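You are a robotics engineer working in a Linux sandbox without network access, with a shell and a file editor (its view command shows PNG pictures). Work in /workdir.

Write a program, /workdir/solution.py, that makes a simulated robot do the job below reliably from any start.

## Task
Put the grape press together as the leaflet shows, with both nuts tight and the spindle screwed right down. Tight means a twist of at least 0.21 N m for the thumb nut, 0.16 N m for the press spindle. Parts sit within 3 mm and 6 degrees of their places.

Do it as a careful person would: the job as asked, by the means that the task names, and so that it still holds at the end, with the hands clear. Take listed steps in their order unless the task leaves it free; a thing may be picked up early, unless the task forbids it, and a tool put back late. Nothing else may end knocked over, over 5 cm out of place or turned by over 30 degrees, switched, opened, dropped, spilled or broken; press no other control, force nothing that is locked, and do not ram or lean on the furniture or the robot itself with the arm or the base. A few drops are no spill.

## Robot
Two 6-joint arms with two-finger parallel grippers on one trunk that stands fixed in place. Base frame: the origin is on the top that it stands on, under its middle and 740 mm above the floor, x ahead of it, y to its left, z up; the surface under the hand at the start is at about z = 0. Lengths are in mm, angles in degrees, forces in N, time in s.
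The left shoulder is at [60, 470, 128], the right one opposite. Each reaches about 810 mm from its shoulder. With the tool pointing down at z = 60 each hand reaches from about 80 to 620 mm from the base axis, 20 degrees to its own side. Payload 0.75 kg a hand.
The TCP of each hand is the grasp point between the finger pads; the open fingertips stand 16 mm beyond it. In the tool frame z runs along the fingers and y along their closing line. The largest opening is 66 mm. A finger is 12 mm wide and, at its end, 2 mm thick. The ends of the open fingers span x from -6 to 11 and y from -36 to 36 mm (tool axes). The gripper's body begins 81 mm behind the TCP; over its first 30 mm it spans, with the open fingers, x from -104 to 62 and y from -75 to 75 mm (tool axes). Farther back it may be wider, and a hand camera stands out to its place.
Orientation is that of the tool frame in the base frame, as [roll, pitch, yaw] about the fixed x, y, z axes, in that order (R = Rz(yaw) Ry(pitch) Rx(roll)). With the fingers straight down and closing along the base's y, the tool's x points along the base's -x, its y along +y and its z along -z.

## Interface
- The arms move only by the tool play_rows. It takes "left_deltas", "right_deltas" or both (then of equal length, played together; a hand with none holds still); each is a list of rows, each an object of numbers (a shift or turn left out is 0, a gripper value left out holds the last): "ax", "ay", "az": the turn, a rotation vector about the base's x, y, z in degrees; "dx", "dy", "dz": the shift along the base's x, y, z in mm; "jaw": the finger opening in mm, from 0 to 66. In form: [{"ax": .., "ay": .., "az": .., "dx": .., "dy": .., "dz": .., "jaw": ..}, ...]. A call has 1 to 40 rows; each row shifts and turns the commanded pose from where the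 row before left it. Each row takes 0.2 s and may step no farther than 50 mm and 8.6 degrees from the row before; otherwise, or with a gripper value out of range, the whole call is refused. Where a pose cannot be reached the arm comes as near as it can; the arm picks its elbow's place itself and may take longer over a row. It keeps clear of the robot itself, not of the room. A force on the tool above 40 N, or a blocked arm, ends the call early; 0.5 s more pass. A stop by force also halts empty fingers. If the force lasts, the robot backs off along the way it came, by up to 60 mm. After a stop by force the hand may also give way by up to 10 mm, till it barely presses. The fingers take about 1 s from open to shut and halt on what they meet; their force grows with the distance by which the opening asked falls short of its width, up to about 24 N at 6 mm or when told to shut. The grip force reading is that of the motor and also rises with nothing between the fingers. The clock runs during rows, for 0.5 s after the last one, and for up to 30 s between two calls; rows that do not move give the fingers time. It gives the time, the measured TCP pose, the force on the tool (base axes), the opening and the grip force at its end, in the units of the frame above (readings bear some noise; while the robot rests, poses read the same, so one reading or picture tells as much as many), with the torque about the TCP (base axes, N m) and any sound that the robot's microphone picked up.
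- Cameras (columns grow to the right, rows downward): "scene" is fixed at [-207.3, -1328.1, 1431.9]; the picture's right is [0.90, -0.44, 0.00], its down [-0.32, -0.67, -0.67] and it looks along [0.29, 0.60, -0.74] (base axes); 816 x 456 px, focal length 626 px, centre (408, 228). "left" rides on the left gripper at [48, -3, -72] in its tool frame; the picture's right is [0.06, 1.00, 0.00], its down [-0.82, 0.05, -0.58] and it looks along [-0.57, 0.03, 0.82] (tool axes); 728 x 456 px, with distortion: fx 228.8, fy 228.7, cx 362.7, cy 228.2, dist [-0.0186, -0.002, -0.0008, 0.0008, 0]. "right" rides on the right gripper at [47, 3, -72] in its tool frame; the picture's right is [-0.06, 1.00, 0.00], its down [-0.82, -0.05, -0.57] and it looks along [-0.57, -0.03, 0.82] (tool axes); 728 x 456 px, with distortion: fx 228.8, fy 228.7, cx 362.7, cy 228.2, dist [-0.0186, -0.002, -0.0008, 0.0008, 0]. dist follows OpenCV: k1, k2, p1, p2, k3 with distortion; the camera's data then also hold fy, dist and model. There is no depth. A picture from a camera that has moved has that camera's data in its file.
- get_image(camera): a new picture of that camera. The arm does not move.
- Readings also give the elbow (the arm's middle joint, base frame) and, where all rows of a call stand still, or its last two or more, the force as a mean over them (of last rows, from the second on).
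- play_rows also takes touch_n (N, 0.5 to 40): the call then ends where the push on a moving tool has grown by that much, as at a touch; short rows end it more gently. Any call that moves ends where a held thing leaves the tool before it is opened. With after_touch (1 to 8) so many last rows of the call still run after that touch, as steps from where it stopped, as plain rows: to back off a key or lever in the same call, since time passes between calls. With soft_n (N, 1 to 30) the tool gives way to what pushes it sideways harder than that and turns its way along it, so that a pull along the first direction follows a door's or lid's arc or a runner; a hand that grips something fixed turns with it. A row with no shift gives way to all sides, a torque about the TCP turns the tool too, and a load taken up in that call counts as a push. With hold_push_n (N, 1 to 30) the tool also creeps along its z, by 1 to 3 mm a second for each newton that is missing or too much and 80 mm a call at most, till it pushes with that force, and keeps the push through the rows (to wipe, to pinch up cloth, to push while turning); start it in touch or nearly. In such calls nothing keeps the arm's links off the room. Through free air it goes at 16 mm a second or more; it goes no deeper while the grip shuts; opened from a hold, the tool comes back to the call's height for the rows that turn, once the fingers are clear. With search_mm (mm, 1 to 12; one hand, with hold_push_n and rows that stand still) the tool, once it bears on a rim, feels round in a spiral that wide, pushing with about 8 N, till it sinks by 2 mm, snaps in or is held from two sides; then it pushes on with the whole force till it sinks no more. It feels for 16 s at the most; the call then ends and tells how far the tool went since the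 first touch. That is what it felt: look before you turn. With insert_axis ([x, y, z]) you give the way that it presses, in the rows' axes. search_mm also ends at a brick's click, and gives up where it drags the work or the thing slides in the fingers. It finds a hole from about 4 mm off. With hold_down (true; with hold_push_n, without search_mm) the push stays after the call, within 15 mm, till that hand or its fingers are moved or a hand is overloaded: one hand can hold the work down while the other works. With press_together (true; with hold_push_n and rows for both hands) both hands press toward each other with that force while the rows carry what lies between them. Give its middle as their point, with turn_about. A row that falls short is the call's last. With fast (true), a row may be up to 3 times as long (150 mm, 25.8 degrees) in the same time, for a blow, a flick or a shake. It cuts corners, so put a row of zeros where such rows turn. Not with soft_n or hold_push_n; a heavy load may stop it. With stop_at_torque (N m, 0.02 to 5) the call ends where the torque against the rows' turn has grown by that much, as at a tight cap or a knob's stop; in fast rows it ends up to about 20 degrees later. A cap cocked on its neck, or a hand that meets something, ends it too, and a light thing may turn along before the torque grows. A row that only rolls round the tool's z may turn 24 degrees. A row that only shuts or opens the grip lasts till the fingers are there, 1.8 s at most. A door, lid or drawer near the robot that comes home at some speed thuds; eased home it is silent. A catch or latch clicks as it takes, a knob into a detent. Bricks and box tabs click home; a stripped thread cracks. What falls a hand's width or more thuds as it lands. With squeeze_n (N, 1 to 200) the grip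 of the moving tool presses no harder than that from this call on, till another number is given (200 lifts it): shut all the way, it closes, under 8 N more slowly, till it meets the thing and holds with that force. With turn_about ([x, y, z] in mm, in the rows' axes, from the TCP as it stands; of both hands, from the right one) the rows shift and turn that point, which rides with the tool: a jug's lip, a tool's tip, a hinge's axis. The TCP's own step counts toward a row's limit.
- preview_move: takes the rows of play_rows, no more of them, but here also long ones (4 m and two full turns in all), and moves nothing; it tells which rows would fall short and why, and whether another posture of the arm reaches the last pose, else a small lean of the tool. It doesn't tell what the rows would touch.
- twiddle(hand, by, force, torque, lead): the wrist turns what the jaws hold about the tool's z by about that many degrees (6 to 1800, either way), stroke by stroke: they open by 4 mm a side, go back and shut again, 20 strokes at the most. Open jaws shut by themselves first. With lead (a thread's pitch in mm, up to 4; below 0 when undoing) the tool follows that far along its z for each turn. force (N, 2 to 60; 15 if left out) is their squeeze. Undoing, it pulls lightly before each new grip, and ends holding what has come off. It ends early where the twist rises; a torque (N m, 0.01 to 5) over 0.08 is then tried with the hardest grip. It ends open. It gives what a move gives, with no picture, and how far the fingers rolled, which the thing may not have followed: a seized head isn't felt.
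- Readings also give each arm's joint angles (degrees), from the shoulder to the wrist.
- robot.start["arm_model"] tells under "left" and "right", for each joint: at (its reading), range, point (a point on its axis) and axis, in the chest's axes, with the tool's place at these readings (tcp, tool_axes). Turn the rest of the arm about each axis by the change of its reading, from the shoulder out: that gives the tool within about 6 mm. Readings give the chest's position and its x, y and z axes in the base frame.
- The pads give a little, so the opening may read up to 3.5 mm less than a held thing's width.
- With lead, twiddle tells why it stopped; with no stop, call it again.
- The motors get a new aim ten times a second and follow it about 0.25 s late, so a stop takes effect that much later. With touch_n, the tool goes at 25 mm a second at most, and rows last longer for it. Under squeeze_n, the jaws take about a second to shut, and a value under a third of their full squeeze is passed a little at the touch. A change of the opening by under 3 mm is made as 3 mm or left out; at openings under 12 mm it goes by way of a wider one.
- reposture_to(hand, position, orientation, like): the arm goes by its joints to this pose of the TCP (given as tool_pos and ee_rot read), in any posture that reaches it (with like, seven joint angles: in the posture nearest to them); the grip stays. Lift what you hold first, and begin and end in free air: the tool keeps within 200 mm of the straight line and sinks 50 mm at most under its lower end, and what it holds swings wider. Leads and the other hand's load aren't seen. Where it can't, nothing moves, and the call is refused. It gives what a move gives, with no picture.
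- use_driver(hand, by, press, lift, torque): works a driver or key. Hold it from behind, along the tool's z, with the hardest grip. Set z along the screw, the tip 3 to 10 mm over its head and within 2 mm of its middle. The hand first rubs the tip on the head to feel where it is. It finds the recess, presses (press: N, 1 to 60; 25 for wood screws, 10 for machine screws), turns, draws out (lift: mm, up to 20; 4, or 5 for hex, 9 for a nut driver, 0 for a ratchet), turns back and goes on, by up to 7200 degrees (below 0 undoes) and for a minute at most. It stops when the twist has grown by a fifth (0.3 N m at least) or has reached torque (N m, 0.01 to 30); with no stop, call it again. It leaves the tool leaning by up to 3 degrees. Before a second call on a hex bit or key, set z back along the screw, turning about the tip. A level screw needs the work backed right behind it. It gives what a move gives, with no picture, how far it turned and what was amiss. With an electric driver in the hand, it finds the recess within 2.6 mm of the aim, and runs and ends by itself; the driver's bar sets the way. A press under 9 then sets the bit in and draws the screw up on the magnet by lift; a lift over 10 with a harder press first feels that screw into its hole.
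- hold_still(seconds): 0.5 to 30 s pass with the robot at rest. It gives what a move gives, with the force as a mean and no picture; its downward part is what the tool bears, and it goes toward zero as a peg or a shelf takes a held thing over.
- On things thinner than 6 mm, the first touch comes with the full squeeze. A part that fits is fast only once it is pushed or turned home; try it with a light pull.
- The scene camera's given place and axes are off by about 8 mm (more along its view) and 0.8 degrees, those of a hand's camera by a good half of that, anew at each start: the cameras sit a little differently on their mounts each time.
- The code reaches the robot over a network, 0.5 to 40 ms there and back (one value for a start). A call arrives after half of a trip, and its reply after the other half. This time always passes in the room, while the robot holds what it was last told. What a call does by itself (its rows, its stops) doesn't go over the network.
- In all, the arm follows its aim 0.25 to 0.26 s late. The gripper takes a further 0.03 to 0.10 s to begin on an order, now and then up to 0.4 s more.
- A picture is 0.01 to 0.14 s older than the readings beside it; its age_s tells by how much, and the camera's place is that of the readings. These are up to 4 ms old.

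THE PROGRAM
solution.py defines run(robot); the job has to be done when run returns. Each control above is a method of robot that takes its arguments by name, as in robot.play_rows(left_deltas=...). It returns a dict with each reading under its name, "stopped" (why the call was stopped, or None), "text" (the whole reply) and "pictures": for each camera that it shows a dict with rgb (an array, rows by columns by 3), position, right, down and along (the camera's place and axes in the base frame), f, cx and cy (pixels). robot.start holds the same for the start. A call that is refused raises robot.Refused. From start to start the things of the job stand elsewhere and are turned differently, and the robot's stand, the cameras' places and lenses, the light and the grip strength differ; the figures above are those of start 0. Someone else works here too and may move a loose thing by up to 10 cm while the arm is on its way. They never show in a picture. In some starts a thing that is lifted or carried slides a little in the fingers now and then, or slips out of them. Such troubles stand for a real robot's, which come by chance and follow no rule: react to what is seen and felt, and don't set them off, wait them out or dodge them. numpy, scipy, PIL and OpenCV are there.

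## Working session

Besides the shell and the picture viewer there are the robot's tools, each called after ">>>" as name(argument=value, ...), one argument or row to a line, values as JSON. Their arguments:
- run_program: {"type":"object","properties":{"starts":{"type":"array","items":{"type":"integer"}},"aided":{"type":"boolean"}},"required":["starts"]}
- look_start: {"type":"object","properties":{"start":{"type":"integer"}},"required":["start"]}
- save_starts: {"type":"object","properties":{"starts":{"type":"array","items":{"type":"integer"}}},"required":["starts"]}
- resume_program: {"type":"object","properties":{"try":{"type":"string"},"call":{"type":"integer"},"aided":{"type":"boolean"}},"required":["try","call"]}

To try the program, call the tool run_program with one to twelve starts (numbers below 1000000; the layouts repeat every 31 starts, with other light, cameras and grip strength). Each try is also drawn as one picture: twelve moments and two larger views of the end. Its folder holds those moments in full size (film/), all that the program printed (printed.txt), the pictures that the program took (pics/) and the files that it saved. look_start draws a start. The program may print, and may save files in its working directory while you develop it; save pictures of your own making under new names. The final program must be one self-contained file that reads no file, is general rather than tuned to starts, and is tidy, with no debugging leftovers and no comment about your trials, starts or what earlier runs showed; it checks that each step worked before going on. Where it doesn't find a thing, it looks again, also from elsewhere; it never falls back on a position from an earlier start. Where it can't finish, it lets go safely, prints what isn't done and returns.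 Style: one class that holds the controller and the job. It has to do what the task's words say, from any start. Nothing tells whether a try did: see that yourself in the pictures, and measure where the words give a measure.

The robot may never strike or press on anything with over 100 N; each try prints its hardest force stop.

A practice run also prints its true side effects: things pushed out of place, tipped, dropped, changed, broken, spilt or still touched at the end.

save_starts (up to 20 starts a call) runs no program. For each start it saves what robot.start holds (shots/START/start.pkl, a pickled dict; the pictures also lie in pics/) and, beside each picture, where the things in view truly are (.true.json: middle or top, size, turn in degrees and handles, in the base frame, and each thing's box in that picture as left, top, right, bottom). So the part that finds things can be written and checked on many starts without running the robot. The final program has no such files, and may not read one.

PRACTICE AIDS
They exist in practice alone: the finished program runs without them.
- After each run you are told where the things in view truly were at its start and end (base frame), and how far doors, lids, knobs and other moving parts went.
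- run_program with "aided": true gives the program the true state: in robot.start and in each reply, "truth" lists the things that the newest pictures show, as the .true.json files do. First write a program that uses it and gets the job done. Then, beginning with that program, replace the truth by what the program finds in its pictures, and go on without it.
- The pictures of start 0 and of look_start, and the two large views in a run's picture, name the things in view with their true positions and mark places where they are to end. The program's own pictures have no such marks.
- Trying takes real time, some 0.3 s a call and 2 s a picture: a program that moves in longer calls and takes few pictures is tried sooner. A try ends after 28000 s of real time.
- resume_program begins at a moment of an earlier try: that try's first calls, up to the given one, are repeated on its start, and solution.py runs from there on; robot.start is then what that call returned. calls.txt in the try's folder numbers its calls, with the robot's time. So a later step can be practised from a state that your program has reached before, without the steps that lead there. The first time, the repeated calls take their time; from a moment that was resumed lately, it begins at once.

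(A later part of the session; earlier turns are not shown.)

```bash
cd /workdir/src; cat h_handle.py
```

```text
    # ------------------------------------------------------------ planning a grasp

    def headroom(self, thing, pose, depth):
        """How far a thing has to be over this pose to be well clear of all around it."""
        rises = np.arange(depth + 22, depth + 130, 8.0)
        free = room(np.array([shift(z=rise) @ pose for rise in rises]), skin(thing.shape.solids), self.solids([thing])) > 14
        return rises[free.argmax()] if free.any() else rises[-1]

    def effort(self, arm, tool, width, depth, rise, solids):
        """How awkward it is to have the tool here, to draw it back and to lift it; infinite if it cannot be done."""
        poses = [tool, shift(z=depth + 8) @ tool, tool @ shift(z=-30), shift(z=rise) @ tool]
        postures = []
        for pose, give in zip(poses, (0, 0, 4, (rise - depth) / 7)):
            postures.append(self.posture(arm, pose, give))
            if postures[-1] is None:
                return np.inf
        balls, postures = hand_balls(width + 8), np.array(postures)
        poses = np.array(poses + [tool @ shift(z=-15), shift(z=rise / 2) @ tool])
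        space = min(room(poses, balls, solids, table=False).min(), room(tool, balls[balls[:, 2] < -20], []),
                    room(links(arm.side, postures)[0], FOREARM_BALLS, solids).min() - 8)
        if space < 1.5 or room(tool, balls, []) < 0:
            return np.inf
        strain = max(0, 14 - joint_room(arm.side, postures[:2]).min()) / 6 + abs(postures[0, 3]) / 60 + abs(postures[0, 5]) / 200
        return strain + max(0, 58 - postures[0, 2]) / 25 + max(0, 10 - space) / 2.5

    def efforts(self, thing, places, keys=None, crowd=()):
        """For each arm and grasp, or for those given: the least effort of having the thing at one of the places,
        with its turn and that place. The crowd are solids that are only thought to be there."""
        table, turns = {}, symmetries(thing.shape)
        for place, arm in product(places, self.arms.values()):
            pose = seat_of(place)
            numbers = [number for number, hold in enumerate(thing.shape.grasps)
                       if (keys is None or (arm.side, number) in keys) and (place.base is None or hold.cost < MAKESHIFT)]
            if not numbers or apart(pose, SHOULDER[arm.side]) > 860:
                continue
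            rise = self.headroom(thing, pose, place.depth)
            solids = [solid for solid in [*self.obstacles(arm, [thing]), *crowd] if gaps(pose[None, :3, 3], [solid], 400)[0] < 400]
            for number, turn in product(numbers, turns):
                hold = thing.shape.grasps[number]
                cost = self.effort(arm, pose @ turn @ hold.pose, hold.width, place.depth, rise, solids) + hold.cost / 2
                if cost < table.get((arm.side, number), [np.inf])[0]:
                    table[arm.side, number] = cost, turn, place
        return table

    def pair(self, thing, picks, places):
        """The easiest way to take the thing to a place with one grasp, or None. Grasps that were tried on it count less."""
        costs = {key: picks[key][0] + places[key][0] + 2 * thing.tried.count(key) for key in picks if key in places}
        if not costs:
            return None
        key = min(costs, key=costs.get)
        hold, first, (placing, final, place) = thing.shape.grasps[key[1]], picks[key][1], places[key]
        return Record(arm=self.arms[key[0]], key=key, thing=thing, turn=first @ inverse(final), hold=final @ hold.pose,
                      width=hold.width, place=place, cost=costs[key], placing=placing, picks=picks)

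    def grounded(self, thing):
        """The thing's pose, but right on the table if that is where it lies."""
        ground = thing.pose @ inverse(thing.rest)
        return level(ground) @ thing.rest if thing.base is None and abs(ground[2, 3]) < 9 and tilt(ground) < 6 else thing.pose

    def sunk(self, thing):
        """How deep a loose thing may stand in another."""
        return 0 if abs((self.grounded(thing) @ inverse(thing.rest))[2, 3]) < 1 else 22

    def picks(self, thing):
        return self.efforts(thing, [target(None, self.grounded(thing), self.sunk(thing))])

    def slots(self):
        return [target(rack, slot, 19.5) for rack in self.named("rack") for slot in SLOTS]

    def pockets(self):
        return [target(self.pan, seat, RING_TOP - FLOOR) for seat in POCKETS]

    def vacant(self, thing, places, margin=1):
        """Those of the places that nothing else of the thing's kind is in the way of."""
        others = self.solids([other for other in self.things if other is thing or other.shape is not thing.shape])
        return [place for place in places if room(seat_of(place), skin(thing.shape.solids), others, table=False) > margin]

    def resting_places(self, thing, sides):
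        """Places where the thing can be put down for a while in reach of these arms, the best first."""
        slots = self.vacant(thing, self.slots()) if thing.shape is STAVE else []
        slots.sort(key=lambda slot: apart(seat_of(slot), thing.pose))
        if slots and len(sides) == 1:
            return slots
        yaws = np.arange(0, 360 if thing.shape is SPINDLE else thing.shape.period or 1, 30)
        spots = [(x, y) for x, y in product(range(130, 540, 20), range(-450, 451, 20))
                 if all(220 < length(np.subtract((x, y), SHOULDER[side][:2, 3])) < 740 for side in sides)]
        poses = np.array([shift(x, y) @ about(2, yaw) @ rest_of(thing.shape) for (x, y), yaw in product(spots, yaws)])
        space = room(poses, skin(thing.shape.solids)[::5], self.solids([thing]) + ROBOT, table=False)
        reach = np.max([np.abs(length(poses[:, :2, 3] - SHOULDER[side][:2, 3]) - 420) for side in sides], axis=0)
        order = np.argsort(reach / 6 - np.minimum(space, 60) + self.random.uniform(0, 30, len(poses)))
        return slots + [target(None, pose, 0) for pose in poses[order[space[order] > 14][:120]]]

    def stopover(self, thing, picks, places):
        """A plan that sets the thing down where a second grasp can take it on to its place, or else where it lies freer."""
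        plans, spare = [], []
        for stop in self.resting_places(thing, {side for side, _ in [*picks, *places]}) if picks and places else ():
            if first := self.pair(thing, picks, self.efforts(thing, [stop], picks)):
                second = self.pair(thing, self.efforts(thing, [stop], places), places)
                first.cost += second.cost if second else 20
                (plans if second else spare).append(first)
            if len(plans) == 4:
                break
        return min(plans or spare[:1], key=lambda plan: plan.cost, default=None)

    def plan(self, thing, options):
        """How to take the thing to one of these places, or to a stopover if that is much easier; None if there is no way."""
        picks, places = self.picks(thing), self.efforts(thing, options)
        direct = self.pair(thing, picks, places)
        if direct and direct.cost < 8:
            return direct
        detour = self.stopover(thing, picks, places)
        return detour if not direct or detour and detour.cost < direct.cost - 1 else direct

    # ------------------------------------------------------------ taking hold and letting go

    def inspect(self, arm, thing, tool):
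        """Looks at a thing from just behind where the tool is or will be; tells whether the thing is there."""
        spot, turn, solids = carry(tool, PAD), shift(*-tool[:3, 3]) @ tool, self.obstacles(arm)
        for distance in np.arange(140, 260, 20) + 0.25 * np.ptp(thing.shape.edges[:, :3], axis=0).max():
            joints = self.posture(arm, camera_on(spot, distance, turn), 14)
            if joints is not None and self.clearance(arm, joints, solids) > 14:
                break
        else:
            joints = self.vantage(arm, spot, 220)
        self.travel(arm, joints)
        view = self.view(self.snap(arm))
        if thing.base is None:
            return self.observe(view, thing, 8, 10)
        if not self.observe(view, thing.base, 3 if thing.base is self.pan else 8, 8) and thing.base is not self.pan:
            return False
        return self.behold_member(view, thing, thing.pose)

    def fit_member(self, view, thing, guess, spread, tries):
        """Fits a thing that stands in or on another. The spindle may have turned any way."""
        best = NO_FIT
        for turn in (0, -15, 15, -35, 35, -60, 60, 90) if thing.shape is SPINDLE else (0,):
            result = best_fit(view, thing.shape, guess @ about(2, turn), spread, tries, self.solids([thing]))
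            if (best := max(best, result, key=lambda result: result.match)).match > 0.55:
                break
        return best

    def behold_member(self, view, thing, seat):
        """Tells whether a thing is seen at its seat, or a little above it, and betters its pose."""
        play, turn, tries = (2, 10, 6) if thing.shape.thread else (1, 2, 4)
        results = [(self.fit_member(view, thing, shift(z=rise) @ seat, (play, play, play + rise / 7, 2, 2, turn), tries), rise)
                   for rise in ((0,) if thing.firm else (0, 6, 13))]
        result, _ = max(results, key=lambda item: item[0].match - 0.06 * (item[1] > 0))
        if result.match > 0.42:
            thing.pose = result.pose
        return result.match > 0.42

    def backed_off(self, arm, tool, thing):
        """The joints with the tool drawn back along itself till the fingers are clear of the thing."""
        poses = np.array([tool @ shift(z=-back) for back in range(20, 70, 6)])
        free = room(poses, hand_balls(round(arm.gap)), placed(thing.pose, thing.shape.solids), table=False) > 11
        for pose in poses[free.argmax() if free.any() else -1::-1]:
            if (joints := self.posture(arm, pose, 10)) is not None:
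                return joints
        raise Setback("the hand cannot draw back")

    def approach(self, arm, thing, hold, width):
        """Brings the open fingers to just short of the thing."""
        tool, solids = thing.pose @ hold, self.obstacles(arm, [thing])
        self.set_jaw(arm, next((width + more for more in (18, 14, 11) if room(tool, hand_balls(width + more), solids, table=False) > 4
                                and room(self.grounded(thing) @ hold, hand_balls(width + more), []) > 0.5), width + 8))
        before = self.backed_off(arm, tool, thing)
        self.travel(arm, before)
        self.settle(arm, before, 2.0)

    def last_look(self, arm, thing):
        """Tells whether the thing is still before the fingers, and betters its pose."""
        result = best_fit(self.view(self.snap(arm)), thing.shape, thing.pose, (1.5, 1.5, 1, 0.7, 0.7, 1.5), 6, self.solids([thing]),
                          enough=0.55)
        if there := result.match > 0.42:
            thing.pose = result.pose
        return there

    def reach_round(self, arm, thing, hold):
        """Puts the open fingers round the thing; gives the joints that they came from."""
        tool, before = thing.pose @ hold, arm.joints
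        goal = self.reaching(arm, tool, 3)
        self.glide(arm, goal, 8)
        self.settle(arm, goal, 1.3)
        if length(carry(self.tool(arm), PAD) - carry(tool, PAD)) > 4.5:
            self.glide(arm, before)
            self.search(thing)
            raise Setback(f"the fingers did not get round the {thing.name}")
        return before

    def holds(self, arm):
        return arm.width - 5.5 < arm.gap < arm.width + 4

    def pick(self, plan):
        arm, thing = plan.arm, plan.thing
        thing.tried.append(plan.key)
        thing.rest, thing.pose = thing.rest @ plan.turn, (expected := thing.pose @ plan.turn)
        for _ in range(2):
            if not self.inspect(arm, thing, thing.pose @ plan.hold):
                self.search(thing)
            if apart(thing.pose, expected) > 15 or length(twist(inverse(expected) @ thing.pose)[3:]) > 12:
                raise Setback(f"the {thing.name} has moved")
            self.approach(arm, thing, plan.hold, plan.width)
            if self.last_look(arm, thing):
                break
        before = self.reach_round(arm, thing, plan.hold)
        off = twist(shift(*-PAD) @ inverse(self.tool(arm)) @ thing.pose @ plan.hold @ shift(*PAD))
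        arm.width = plan.width
        self.relax(arm)
        self.set_jaw(arm, 0)
        if not self.holds(arm):
            self.set_jaw(arm, min(plan.width + 10, WIDE))
            self.glide(arm, before)
            self.search(thing)
            raise Setback(f"the grip on the {thing.name} failed")
        rise = self.headroom(thing, thing.pose, self.sunk(thing))
        off *= (1, 0, 1, thing.shape is SPINDLE, 1, 0)
        arm.grip = arm.first_grip = shift(*PAD) @ frame(off[:3], off[3:]) @ shift(*-PAD) @ inverse(plan.hold)
        arm.held, thing.base = thing, None
        start = self.tool(arm) @ arm.grip
        if not self.glide(arm, self.carrying(arm, start, rise, rise / 4), 9):
            raise Setback(f"the {thing.name} did not come free")

    def release(self, arm):
        thing = arm.held
        thing.pose = self.tool(arm) @ arm.grip
        self.relax(arm)
        self.set_jaw(arm, arm.width + 8)
        arm.held = None
        self.glide(arm, self.backed_off(arm, self.tool(arm), thing), 8)

    # ------------------------------------------------------------ putting a part in its place

    def carrying(self, arm, pose, height, give=3.0):
        """The joints that have the held thing so high over this pose."""
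        joints = self.posture(arm, shift(z=height) @ pose @ inverse(arm.grip), give, arm.grip[:3, 3])
        if joints is None:
            raise Setback(f"the place for the {arm.held.name} is out of reach")
        return joints

    def in_hand(self, arm, view):
        """Fits the held thing in the hand's own picture."""
        tool, thing = self.tool(arm), arm.held
        spread = np.array((2, 0.8, 1.5, 5 if thing.name in ("spindle", "hoop") else 1.5, 3, 1.5))
        pivot, others = inverse(arm.first_grip) @ shift(*PAD), self.solids([thing])
        result = best_fit(view, thing.shape, tool @ arm.first_grip, spread, 4, others, pivot)
        if result.match < 0.62:
            slid = best_fit(view, thing.shape, tool @ arm.grip, spread * (3, 1, 4, 2, 3, 1), 25, others, pivot)
            if slid.match > result.match + 0.1:
                result, arm.first_grip = slid, inverse(tool) @ slid.pose
        if result.match < 0.35:
            result = Record(pose=tool @ arm.grip, frame=tool @ arm.grip @ pivot, doubt=np.diag(np.square(2 * spread)))
        return result

    def behold_base(self, view, base, thing, doubt, tries, others=()):
        """Fits the base that a held thing is over. For a nut the stud is fitted too, as the whole press places it too roughly."""
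        result = self.behold(view, base, doubt, tries, others)
        if thing.shape is NUT:
            end = about(2, 180 * (carry(inverse(base.pose), thing.pose[:3, 3])[0] < 0))
            stud = best_fit(view, STUD, (result or base).pose @ end, (2.5, 2.5, 1, 0.3, 0.3, 0.7), 12,
                            [*placed(thing.pose, NUT.solids), *others], shift(POST_RADIUS, 0, STUD_TOP), 0.8)
            if stud.match > 0.55 and stud.share > 0.4:
                result, stud.pose = stud, stud.pose @ end
        return result

    def sight(self, arm, base):
        """Sees how the held thing sits in the fingers and where its base is; tells whether the base was seen."""
        if not self.holds(arm):
            raise Setback(f"the {arm.held.name} slipped out of the fingers")
        view, thing, watcher = self.view(self.snap(arm)), arm.held, self.other(arm)
        part = self.in_hand(arm, view)
        thing.pose = part.pose
        own = base and (self.behold_base(view, base, thing, 3, 4) or self.behold_base(view, base, thing, 10, 20))
        if own:
            self.relocate(base, own.pose)
        if base and watcher.watching:
            view, hand = self.view(self.snap(watcher)), self.other_arm(watcher)
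            if again := self.behold_base(view, base, thing, 12, 12, hand):
                own = own or Record(pose=base.pose, frame=base.pose, doubt=np.diag(np.square((6, 6, 4, 1, 1, 1))))
                change = again.pose @ inverse(base.pose)
                seen = best_fit(view, thing.shape, change @ thing.pose, (7, 7, 7, 3, 8, 3), 24,
                                placed(change, self.solids([thing]) + hand), inverse(arm.grip) @ shift(*PAD))
                if seen.match > 0.5:
                    thing.pose, pose = fused(part, own, seen, again, view.eye)
                    arm.first_grip = inverse(self.tool(arm)) @ thing.pose
                    self.relocate(base, pose)
        arm.grip = inverse(self.tool(arm)) @ thing.pose
        return base is None or own is not None

    def dip_per_mm(self, arm):
        return np.degrees(1 / apart(self.tool(arm) @ arm.grip, SHOULDER[arm.side]))

    def line_up(self, arm, joints):
        """Gets the held thing a few mm over where these joints have it, so that the shoulder alone can dip it there.

        Gives the joints at the end of that dip."""
        tip = arm.grip[:3, 3]
        for attempt in range(12):
            goal = self.spare_wrist(arm, joints, tip, 1.0 if attempt < 3 else 2.5)
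            dipped, hover = arm.joints.copy(), goal.copy()
            dipped[1], height = goal[1], (goal[1] - arm.joints[1]) / self.dip_per_mm(arm)
            miss = apart(self.tool(arm, dipped) @ arm.grip, self.tool(arm, goal) @ arm.grip)
            if (goal[3:] == arm.joints[3:]).all() and miss < 0.45 + 0.04 * attempt and 1 < height < 14:
                break
            hover[1] = arm.joints[1] if 3 < height < 12 else goal[1] - 7 * self.dip_per_mm(arm)
            self.play(arm, [hover], learn=True)
        return goal

    def dip(self, arm, angle):
        """Turns the shoulder alone."""
        goal = arm.joints.copy()
        goal[1] = angle
        return self.play(arm, np.linspace(arm.joints, goal, 5)[1:])

    def height_over(self, arm, place):
        return (self.tool(arm) @ arm.grip)[2, 3] - seat_of(place)[2, 3]

    def lift_off(self, arm, place):
        """Raises the held thing from the brink of its place, so that it does not drag its base along."""
        for _ in range(4):
            if (gap := self.height_over(arm, place) - place.depth) > 5:
                break
            self.dip(arm, arm.joints[1] - (10 - min(gap, 2)) * self.dip_per_mm(arm))

    def peek(self, arm, place):
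        """Holds a nut out of the way, so that the camera sees the stud that it would hide."""
        self.lift_off(arm, place)
        tool = self.tool(arm)
        ray = carry(tool, PAD) - carry(tool, CAMERA)
        aside = np.clip(30 + 30 * length(ray[:2]) / ray[2], 0, 30) * -tool[:2, 0] / length(tool[:2, 0])
        self.glide(arm, self.carrying(arm, shift(*aside) @ seat_of(place), place.depth + 20, 7), 9, rest=True)
        self.sight(arm, place.base)
        self.glide(arm, self.carrying(arm, seat_of(place), place.depth + 13, 5), 9)

    def sight_in(self, arm, place, stray):
        """Lines the held thing up by sight, this far beside its seat; gives the joints that have it at the brink."""
        for _ in range(3):
            before, hides = self.tool(arm), arm.held.shape is NUT
            if hides:
                self.peek(arm, place)
            else:
                self.sight(arm, place.base)
            goal = self.line_up(arm, self.carrying(arm, shift(*stray) @ seat_of(place), place.depth))
            change = twist(inverse(before @ arm.grip) @ self.tool(arm) @ arm.grip)
            if (hides or length(change[:2]) < 4) and length(change[3:]) < 2 + 2 * hides:
                break
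        return goal

    def threaded(self, arm, place):
        """Sees whether each hole of the held thing has come down with the hand, and round its stud."""
        if (holes := arm.held.shape.holes) is None:
            return True
        height, expected = self.height_over(arm, place), carry(self.tool(arm) @ arm.grip, holes)
        self.sight(arm, None)
        seen = carry(arm.held.pose, holes)
        return (height + (seen - expected)[:, 2].max() < place.depth - 2.5
                and all(length((seen - carry(seat_of(place), holes))[:, :2]) < 5 + length(holes) / 30))

    def enter(self, arm, place):
        """Lines the held thing up over its seat and dips it, again and again, until it goes in."""
        for attempt in range(14):
            if attempt % 4 == 2 and (attempt > 2 or not self.other(arm).watching):
                self.stand_by(arm, place)
            goal = self.sight_in(arm, place, self.random.normal(size=2) * np.clip(0.3 * (attempt - 1), 0, 1.5))
            for push in (7, 12):
                self.dip(arm, goal[1] + push * self.dip_per_mm(arm))
                if self.height_over(arm, place) < place.depth - 4.5:
                    if self.threaded(arm, place) and self.press_home(arm, place):
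                        return
                    self.glide(arm, self.carrying(arm, seat_of(place), place.depth + 10, 5), 9)
                    break
            else:
                self.lift_off(arm, place)
        raise Setback(f"the {arm.held.name} does not go in")

    def press_home(self, arm, place):
        """Takes the held thing down to its seat; tells whether it got there, as far as the joints can tell."""
        for push in (3, 9):
            start = self.tool(arm) @ arm.grip
            goal = self.carrying(arm, shift(*start[:2, 3] - seat_of(place)[:2, 3]) @ seat_of(place), -push, 6)
            self.glide(arm, self.spare_wrist(arm, goal, arm.grip[:3, 3], 1.2), 5)
            if (height := self.height_over(arm, place)) < 1.5 or height > 25:
                break
        return -6 < height < max(7, place.depth / 3)

    def hover(self, arm, place):
        """Carries the held thing to just over its place."""
        rise = self.headroom(arm.held, seat_of(place), place.depth)
        give = (rise - place.depth) / 5 + 3
        self.travel(arm, self.carrying(arm, seat_of(place), rise, give))
        if not self.sight(arm, place.base):
            self.stand_by(arm, place)
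            if not self.sight(arm, place.base):
                place.base.lost = True
                raise Setback(f"the {place.base.name} is not where it was")
        if rise > place.depth + 30:
            self.settle(arm, self.carrying(arm, seat_of(place), rise, give), 2.0, arm.grip[:3, 3])
        if arm.held.shape is not NUT:
            self.glide(arm, self.carrying(arm, seat_of(place), place.depth + 9, 5), 9)

    def put(self, arm, place):
        thing = arm.held
        self.hover(arm, place)
        if place.depth:
            self.enter(arm, place)
        else:
            self.press_home(arm, place)
        self.release(arm)
        self.other(arm).watching = False
        thing.base, thing.firm, thing.pose = place.base, False, seat_of(place)
        thing.rest = rest_of(thing.shape) if place.base is None else np.eye(4)
```

```bash
cd /workdir/src; cat i_screw.py j_job.py
```

```text
    # ------------------------------------------------------------ screwing

    def stance(self, thing):
        """The arm, the least leaning turn of its tool and the lean with which it can roll over the thing."""
        spot = carry(thing.pose, (0, 0, thing.shape.thread.grip))
        arms = sorted(self.arms.values(), key=lambda arm: apart(thing.pose, SHOULDER[arm.side]))
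        for lean, arm, aside in product(range(0, 40, 2), arms, (0, 45, 90)):
            facing = heading(spot - SHOULDER[arm.side][:3, 3])
            turn = pointing(facing - aside * arm.outward, lean) @ about(2, -aside * arm.outward)
            postures = [self.posture(arm, shift(*spot) @ turn @ shift(*-TIPS) @ shift(z=-back))
                        for back in (0, thing.shape.thread.lift + 8)]
            if all(joints is not None for joints in postures) and postures[0][2] > 52 - lean / 2:
                return arm, turn, lean
        raise Setback(f"the {thing.name} is out of reach")

    def rolled(self, aim, angle, step=8.3):
        """Aims that turn the wrist alone to this angle."""
        return list(np.linspace(aim, np.r_[aim[:5], angle], int(abs(angle - aim[5]) / step) + 2)[1:])

    def wrist_twist(self, arm):
        return np.dot(arm.torque, -links(arm.side, arm.joints)[2][:3, 2])

    def height_on_thread(self, thing):
        return (inverse(self.pan.pose) @ thing.pose)[2, 3] - thing.shape.thread.seat

    def is_down(self, thing):
        """Whether a thing is as far down on its thread as the camera can tell."""
        return self.height_on_thread(thing) < 3.5

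    def gauge(self, arm, thing):
        """Sees how far down a thing is on its thread, how it is turned and just where that thread is."""
        view = self.view(self.snap(arm))
        self.observe(view, self.pan, 2)
        result = self.fit_member(view, thing, thing.pose, (2, 2, 3, 0.7, 0.7, 10), 9)
        if result.match < 0.42:
            raise Setback(f"the {thing.name} is not seen on its thread")
        self.relocate(self.pan, shift(*(result.pose - thing.pose)[:2, 3]) @ self.pan.pose)
        change = twist(inverse(thing.pose) @ result.pose)
        thing.pose = thing.pose @ frame((0, 0, change[2]), (0, 0, change[5]))

    def steady(self, arm, joints, slack):
        """Gets the fingertips to where these joints have them, in height to within slack; tells whether it did."""
        for _ in range(10):
            if not arm.sure:   # after a stop the aim is unknown, but it is no farther from a free arm than friction allows
                arm.aim = np.clip(arm.aim, *np.sort(arm.joints + self.leads(arm, arm.joints), axis=0))
            tips = carry(self.tool(arm), TIPS)
            off = tips - carry(self.tool(arm, joints), TIPS)
            goal = self.spare_wrist(arm, joints, TIPS, 1.5)
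            if length(off[:2]) < 2.8 and abs(joints[5] - arm.joints[5]) < 8:
                if abs(off[2]) < slack:
                    return True
                goal = arm.joints.copy()
                goal[2] += np.degrees(off[2] / length(tips[:2] - links(arm.side, goal)[0][:2, 3]))
            self.play(arm, [goal if joint_room(arm.side, goal) > 0 else joints], learn=True, rest=True)
        return False

    def take_turn(self, arm, thing, turn, first, look):
        """Lets go of a thing that is being screwed and gets ready for a new grip, with the wrist rolled back to about first."""
        thread = thing.shape.thread

        def joints(back):
            rolls = np.arange(first, first + max(thing.shape.period, 1), 2)
            roll = rolls[np.abs((turn @ about(2, rolls))[:, :3, 1] @ thing.pose[:3, 1]).argmin()]
            spot = carry(thing.pose, (0, 0, thread.grip - np.clip(self.height_on_thread(thing) / 2, 0, 2.5)))
            return self.reaching(arm, shift(*spot) @ turn @ about(2, roll) @ shift(*-TIPS) @ shift(z=-back), 4)

        if thread.lift:
            lifted = np.r_[joints(thread.lift)[:5], arm.joints[5]]
            self.play(arm, list(np.linspace(arm.joints, lifted, 4)[1:]) + [lifted] + self.rolled(lifted, joints(0)[5]), jaw=thread.opening)
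        else:
            self.send(arm, self.rolled(arm.aim, joints(0)[5]), jaw=thread.opening)
        if look:
            self.gauge(arm, thing)
        if thread.lift:
            self.steady(arm, joints(thread.lift), 6)
            self.glide(arm, joints(0), 8, rest=True)
        if not self.steady(arm, joints(0), thread.slack + np.clip(self.height_on_thread(thing) / 3, 0, 1.5)):
            raise Setback(f"the fingers did not get round the {thing.name}")

    def wind(self, arm, thing, angle, step, **options):
        """Grips the thing and turns it on till the wrist is at this angle; tells whether nothing stopped it."""
        before = arm.joints[5]
        ran = self.send(arm, self.rolled(arm.aim, angle, step), jaw=0, **options)
        if not self.holds(arm):
            raise Setback(f"the fingers slid off the {thing.name}")
        turned = arm.joints[5] - before
        thing.pose = thing.pose @ frame((0, 0, -turned / 360 * thing.shape.thread.pitch), (0, 0, -turned))
        return ran

    def tighten(self, arm, thing, angle):
        """Turns on in small steps, by the angle and a little farther while the twist is high.

        Tells whether the twist got high enough, or so high that the fingers slip, and gives its peak."""
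        twists, tight = [0], thing.shape.thread.tight
        for turned in np.arange(3.5, angle + 10, 3.5):
            self.wind(arm, thing, arm.aim[5] + 3.5, 2)
            twists.append(self.wrist_twist(arm))
            done = twists[-1] > tight + 0.16 or tight + 0.07 < twists[-2] > twists[-1] - 0.02
            if done or turned > angle - 3 and twists[-1] < tight + 0.03:
                break
        return done, max(twists)

    def screw_down(self, thing):
        """Spins a thing down in wide strokes, and tightens it in short ones once it gets stiff."""
        thread, period = thing.shape.thread, thing.shape.period
        arm, turn, lean = self.stance(thing)
        swing = 90 if period else 115 if lean < 10 else np.degrees(np.arcsin(0.16 / np.sin(np.radians(lean))))
        hold = inverse(thing.pose) @ shift(*carry(thing.pose, (0, 0, thread.grip))) @ turn @ shift(*-TIPS)
        self.make_sure(arm, thing, thing.pose @ hold, 8)
        self.approach(arm, thing, hold, thread.width)
        self.gauge(arm, thing)
        arm.width, middle, unseen, stiff, proofs = thread.width, arm.joints[5], 0, self.is_down(thing), 0
        if not thread.lift:
            self.glide(arm, self.reaching(arm, thing.pose @ hold, 4), 8, rest=True)
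        for _ in range(int(thread.turns * 180 / swing) + 16):
            look = stiff or unseen > 400
            self.take_turn(arm, thing, turn, -10 - lean / 4 - period / 2 if stiff else -swing - period / 6, look)
            unseen = (0 if look else unseen) + 2 * swing
            if stiff:
                done, peak = self.tighten(arm, thing, 35) if self.is_down(thing) else (False, 0)
                stiff, proofs = peak >= thread.tight, (proofs + 1) * done
            else:
                stiff = not self.wind(arm, thing, middle + swing, 6 if self.is_down(thing) else 8.3, stop_at_torque=0.17 + lean / 600)
            if proofs > (lean >= 10):   # leaning fingers rub, which may pass for a twist once
                thing.firm = True
                break
            if stiff:
                self.relax(arm)
        self.relax(arm)
        self.set_jaw(arm, thread.opening)
        self.glide(arm, self.backed_off(arm, self.tool(arm), thing), 8)
        if not thing.firm:
            raise Setback(f"the {thing.name} does not screw down")

    # ------------------------------------------------------------ the job

    def stock_rack(self, rack):
        """Sees which of the rack's staves still stand in it; the others are lost."""
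        view = self.view(self.look_at(self.nearest_arm(rack.pose), carry(rack.pose, (0, 0, 60)), 270))
        self.observe(view, rack)
        for stave in self.named("stave"):
            if stave.base is rack and not self.behold_member(view, stave, stave.pose):
                stave.base, stave.firm, stave.lost = None, False, True

    def search(self, thing):
        """Finds a thing again that was moved or has fallen."""
        if thing is self.pan:
            return self.find_pan_again()
        if thing.base is not None and thing.base is not self.pan and not thing.lost:
            return self.search(thing.base)
        members = [member for member in self.things if member.base is thing]
        looks = [at_rest(self.whole(thing)[1], np.eye(4), 360, RACK.patch)] if members else looks_of(thing.shape)
        arm, thing.lost = self.nearest_arm(thing.pose), True
        shots = []
        for swing in (0, 65, -65):
            with suppress(Setback):
                shots.append(self.look_at(arm, (*thing.pose[:2, 3], 20), 330, swing=swing, lean=10))
        own, pose = self.find(arm, looks, [shots], [thing] + members)
        if own is None and shots and not members:
            own, pose = self.find_stray(thing, shots)
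        if own is None:
            own, pose = self.find(arm, looks, self.surveys(arm), [thing] + members)
        if own is None:
            raise Setback(f"the {thing.name} was not found")
        turn = min(symmetries(thing.shape), key=lambda turn: length(twist(inverse(thing.pose) @ pose @ own.rest @ turn)[3:]))
        self.relocate(thing, pose @ own.rest @ turn)
        thing.base, thing.rest, thing.lost = None, own.rest @ turn, False
        if members:
            self.stock_rack(thing)

    def rise(self, arm):
        """Takes the hand out of a tight spot."""
        if self.clearance(arm, arm.joints, self.obstacles(arm)) < 12:
            self.relax(arm)
            tool = self.tool(arm)
            for way in (50, 35, 20):
                if (joints := self.posture(arm, shift(z=way) @ tool if arm.held else tool @ shift(z=-way), 8)) is not None:
                    self.glide(arm, joints, 8)
                    break

    def set_aside(self, arm):
        """Puts down what the hand holds."""
        thing, options = arm.held, []
        thing.pose = self.tool(arm) @ arm.grip
        for place in self.resting_places(thing, [arm.side])[:15]:
            rise, solids = self.headroom(thing, seat_of(place), place.depth), self.obstacles(arm)
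            for turn in symmetries(thing.shape):
                effort = self.effort(arm, seat_of(place) @ inverse(arm.grip @ turn), arm.width, place.depth, rise, solids)
                options.append((effort + len(options) / 50, place, turn))
        cost, place, turn = min(options, key=lambda option: option[0], default=(np.inf, None, None))
        if cost == np.inf:
            raise Setback(f"there is no place to put the {thing.name} down")
        arm.grip, arm.first_grip = arm.grip @ turn, arm.first_grip @ turn
        self.put(arm, place)

    def recover(self):
        """After a setback: frees the hands and finds what is lost."""
        for arm in self.arms.values():
            arm.watching = False
            if arm.held and not self.holds(arm):
                arm.held.pose, arm.held.lost, arm.held = self.tool(arm) @ arm.grip, True, None
            self.rise(arm)
        for arm in self.arms.values():
            if arm.held:
                self.set_aside(arm)
        for thing in self.things:
            if thing.lost:
                self.search(thing)

    def get_bearings(self):
        """Clears the hands from the middle, takes pictures of the table, and calibrates the arms on the pan."""
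        for arm in self.arms.values():
            self.take_aim(arm)
            self.play(arm, np.linspace(arm.joints, arm.joints + (0, -7, 0, 0, 4, 0), 4)[1:])
        for arm in self.arms.values():
            arm.shots = self.survey(arm, 330)
        self.calibrate()
        leaflets = self.candidates([shot for arm in self.arms.values() for shot in arm.shots[2:]], LEAFLET, self.solids(), 20)
        self.wall = max(self.wall, left_edge(map(self.view, self.arms["left"].shots)) + 30)
        self.unknown[0] = box((100, 800), (-700, 700), (0, 100))
        if leaflets and leaflets[0].match > 0.6:
            self.add("leaflet", LEAFLET, leaflets[0].pose)
            del self.unknown[1]

    def take_stock(self):
        """Finds the next of the things on the table. The block is only in the way, and need not be found."""
        side, name, own = self.wanted[0]
        arm = self.arms[side]
        outlooks = chain((arm.shots, self.other(arm).shots), self.surveys(arm))
        look, pose = self.find(arm, [FULL_RACK] if own is RACK else looks_of(own), outlooks)
        if look is not None:
            thing = self.add(name, own, pose @ look.rest)
            thing.rest, self.wall = look.rest, max(self.wall, carry(pose, look.edges[:, :3])[:, 1].max() + 45)
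            for slot in SLOTS if own is RACK else ():
                self.add("stave", STAVE, pose @ slot, thing)
        elif own is not BLOCK:
            raise Setback(f"the {name} was not found")
        del self.wanted[0]
        if not self.wanted:
            del self.unknown[0]

    def named(self, name):
        return [thing for thing in self.things if thing.name == name]

    def find_pan_again(self):
        """Looks for the pan, with all that is fitted to it, round where it was. Its ring looks alike after a twelfth of a turn."""
        def best_of(places):
            results = [NO_FIT]
            for place in places:
                self.relocate(self.pan, place)
                results.append(self.behold(view, self.pan, 5) or NO_FIT)
            self.relocate(self.pan, old)
            return max(results, key=merit)

        old, views = level(self.pan.pose), []
        loose = joined([(thing.shape, thing.pose) for thing in self.things if self.pan is not thing and self.pan is not thing.base])
        for swing in (0, 60, -60):
            view = self.view(self.look_at(self.nearest_arm(old), carry(old, (0, 0, 60)), 360, swing=swing, lean=10))
            view.distances, views = edge_distances(view, loose), views + [view]
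            edges = self.random.choice(visible_edges(self.whole(self.pan)[1], carry(inverse(old), view.eye)), 80)
            poses = old @ about(2, 14 * self.random.normal(size=30000))
            poses[:, :2, 3] += self.random.normal(size=(30000, 2)) * self.random.uniform(5, 80, (30000, 1))
            if merit(result := best_of([old] + climb(views, edges, poses, self.random, (1, 1, 0.3, 0, 0, 0.7)))) > 0.38:
                self.relocate(self.pan, max(result, best_of([result.pose @ about(2, turn) for turn in (-30, 30)]), key=merit).pose)
                self.pan.lost = False
                return
        raise Setback("the pan was not seen again")

    def bring(self, thing, options):
        """Picks the thing up for one of these places, by way of stopovers if need be; gives the plan."""
        for _ in range(3):
            if (plan := self.plan(thing, options)) is None:
                break
            self.pick(plan)
            if plan.place.base is self.pan:
                return plan
            self.put(plan.arm, plan.place)
        raise Setback(f"no grasp takes the {thing.name} to its place")

    def make_sure(self, arm, thing, tool, slack):
        """Makes sure that a part is on the pan where it is thought to be: from behind the tool, in doubt from other sides."""
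        seat = inverse(self.pan.pose) @ thing.pose

        def sits():
            off = inverse(self.pan.pose @ seat) @ thing.pose
            return seen and length(off[:3, 3]) < slack and tilt(off) < slack + 1

        seen = self.inspect(arm, thing, tool)
        for looker, swing in ((arm, 50), (self.other(arm), 0), (arm, -50)):
            if sits():
                break
            with suppress(Setback):
                if looker is not arm:
                    self.find_pan_again()
                view = self.view(self.look_at(looker, carry(self.pan.pose @ seat, (0, 0, 50)), 230, swing=swing, lean=25))
                seen |= bool(self.observe(view, self.pan, 8, 10)) and self.behold_member(view, thing, self.pan.pose @ seat)
        if not sits():
            thing.base, thing.lost = None, True
            raise Setback(f"the {thing.name} does not sit in its place")
        thing.pose = self.pan.pose @ seat

    def finish(self, plan, slack=3.5):
        """Puts the held part in its place on the pan."""
        self.put(plan.arm, plan.place)
        self.make_sure(plan.arm, plan.thing, self.tool(plan.arm), slack)
        plan.thing.firm = plan.thing.shape.thread is None

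    def fit_part(self, name, seat, depth):
        self.finish(self.bring(self.named(name)[0], [target(self.pan, seat, depth)]))

    def urgency(self, plan):
        """How much sooner than others a pocket should be filled: it may be hard now, or get so once the others are full."""
        crowd = [solid for seat in POCKETS if seat is not plan.place.seat for solid in placed(self.pan.pose @ seat, STAVE.solids)]
        later = min((cost for cost, *_ in self.efforts(plan.thing, [plan.place], plan.picks, crowd).values()), default=20)
        return (2 * max(plan.placing, later) + 6 * (abs(plan.place.seat[1, 3]) < 1)
                + apart(seat_of(plan.place), SHOULDER[plan.arm.side]) / 60 - 1.5 * plan.arm.parked)

    def next_stave(self):
        """The plan for the stave that had best go in next: a stray one, else that for the hardest pocket."""
        racked = [stave for stave in self.unfitted("stave") if stave.base is not None and stave.base is not self.pan]
        for stave in (stave for stave in self.unfitted("stave") if all(stave is not other for other in racked)):
            if plan := self.plan(stave, self.vacant(stave, self.pockets())):
                return plan
        if not racked:
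            return None
        tables = [self.efforts(racked[0], [pocket]) for pocket in self.vacant(racked[0], self.pockets())]
        plans = [[self.pair(stave, picks, places) for places in tables] for stave in racked for picks in [self.picks(stave)]]
        matches = zip(*linear_sum_assignment([[plan.cost if plan else 40 for plan in row] for row in plans]))
        if chosen := [plans[row][column] for row, column in matches if plans[row][column]]:
            return max(chosen, key=self.urgency)
        return next(filter(None, (self.stopover(stave, self.picks(stave), places) for stave in racked for places in tables)), None)

    def fit_stave(self, _):
        if (plan := self.next_stave()) is None:
            raise Setback("no grasp takes a stave to a pocket")
        self.pick(plan)
        if plan.place.base is self.pan:
            self.finish(plan)
        else:
            self.put(plan.arm, plan.place)

    def fit_screw(self, name, holes, top):
        """Screws down the part that is on its thread; if none is, sets one on."""
        thing = max(self.unfitted(name), key=lambda thing: thing.base is self.pan)
        if thing.base is self.pan:
            return self.screw_down(thing)
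        start, yaws = thing.shape.thread.start, range(0, thing.shape.period or 1, 15)
        options = [target(self.pan, shift(x, 0, start) @ about(2, yaw), top - start) for x, yaw in product(holes, yaws)]
        self.finish(self.bring(thing, self.vacant(thing, options)), 6)

    def unfitted(self, name):
        return [thing for thing in self.named(name) if not (thing.base is self.pan and thing.firm)]

    def persist(self, left, step, *details):
        """Repeats a step till nothing is left for it to do, and recovers from its setbacks."""
        in_vain, shaken = 0, False
        while (before := left()) or shaken:
            try:
                if shaken:
                    self.recover()
                shaken = False
                if before:
                    step(*details)
            except (Setback, self.robot.Refused) as setback:
                print(f"Setback: {setback}.")
                shaken = True
            in_vain = 0 if left() < before else in_vain + 1
            if in_vain > MOST_TRIES:
                raise Setback("a step was tried too often")

    def steps(self):
        """The leaflet's steps: the parts' name, how they are fitted and where."""
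        return (("drain board", self.fit_part, shift(z=FLOOR), RING_TOP - FLOOR),
                ("stave", self.fit_stave),
                ("hoop", self.fit_part, shift(z=HOOP_SEAT) @ about(2, 15), 14),
                ("pressing plate", self.fit_part, shift(z=PLATE_SEAT), HOOP_SEAT + 18 - PLATE_SEAT),
                ("beam", self.fit_part, shift(z=BEAM_SEAT), STUD_TOP - BEAM_SEAT),
                ("thumb nut", self.fit_screw, (-POST_RADIUS, POST_RADIUS), STUD_TOP),
                ("spindle", self.fit_screw, (0,), BEAM_SEAT + 28))

    def prepare(self):
        self.persist(lambda: self.pan is None, self.get_bearings)
        self.persist(lambda: len(self.wanted), self.take_stock)

    def assemble(self, steps):
        for name, step, *details in steps:
            self.persist(lambda: len(self.unfitted(name)), step, name, *details)

    def stand_down(self, arm):
        """Lets go of what the hand may still hold, on a free spot or else on what is below, and takes the hand clear."""
        arm.watching = False
        with suppress(Setback, self.robot.Refused):
            self.rise(arm)
            if arm.held and self.holds(arm):
                self.set_aside(arm)
        with suppress(Setback, self.robot.Refused):
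            if arm.held and self.holds(arm):
                self.sense(self.robot.play_rows(**{f"{arm.side}_deltas": [{"dz": -10}] * 40}, touch_n=18))
                arm.aim, arm.sure = arm.joints.copy(), False
                self.release(arm)
            arm.held = None
            self.park(arm)

    def do_job(self):
        try:
            self.prepare()
            self.assemble(self.steps())
        except (Setback, self.robot.Refused):
            print("Giving up.")
        finally:
            for arm in sorted(self.arms.values(), key=lambda arm: arm.parked):
                self.stand_down(arm)
            undone = [name for name, *_ in self.steps() if self.unfitted(name) or not self.named(name)]
            print(f"Not fitted: {', '.join(undone)}." if undone else "The press is put together.")
```

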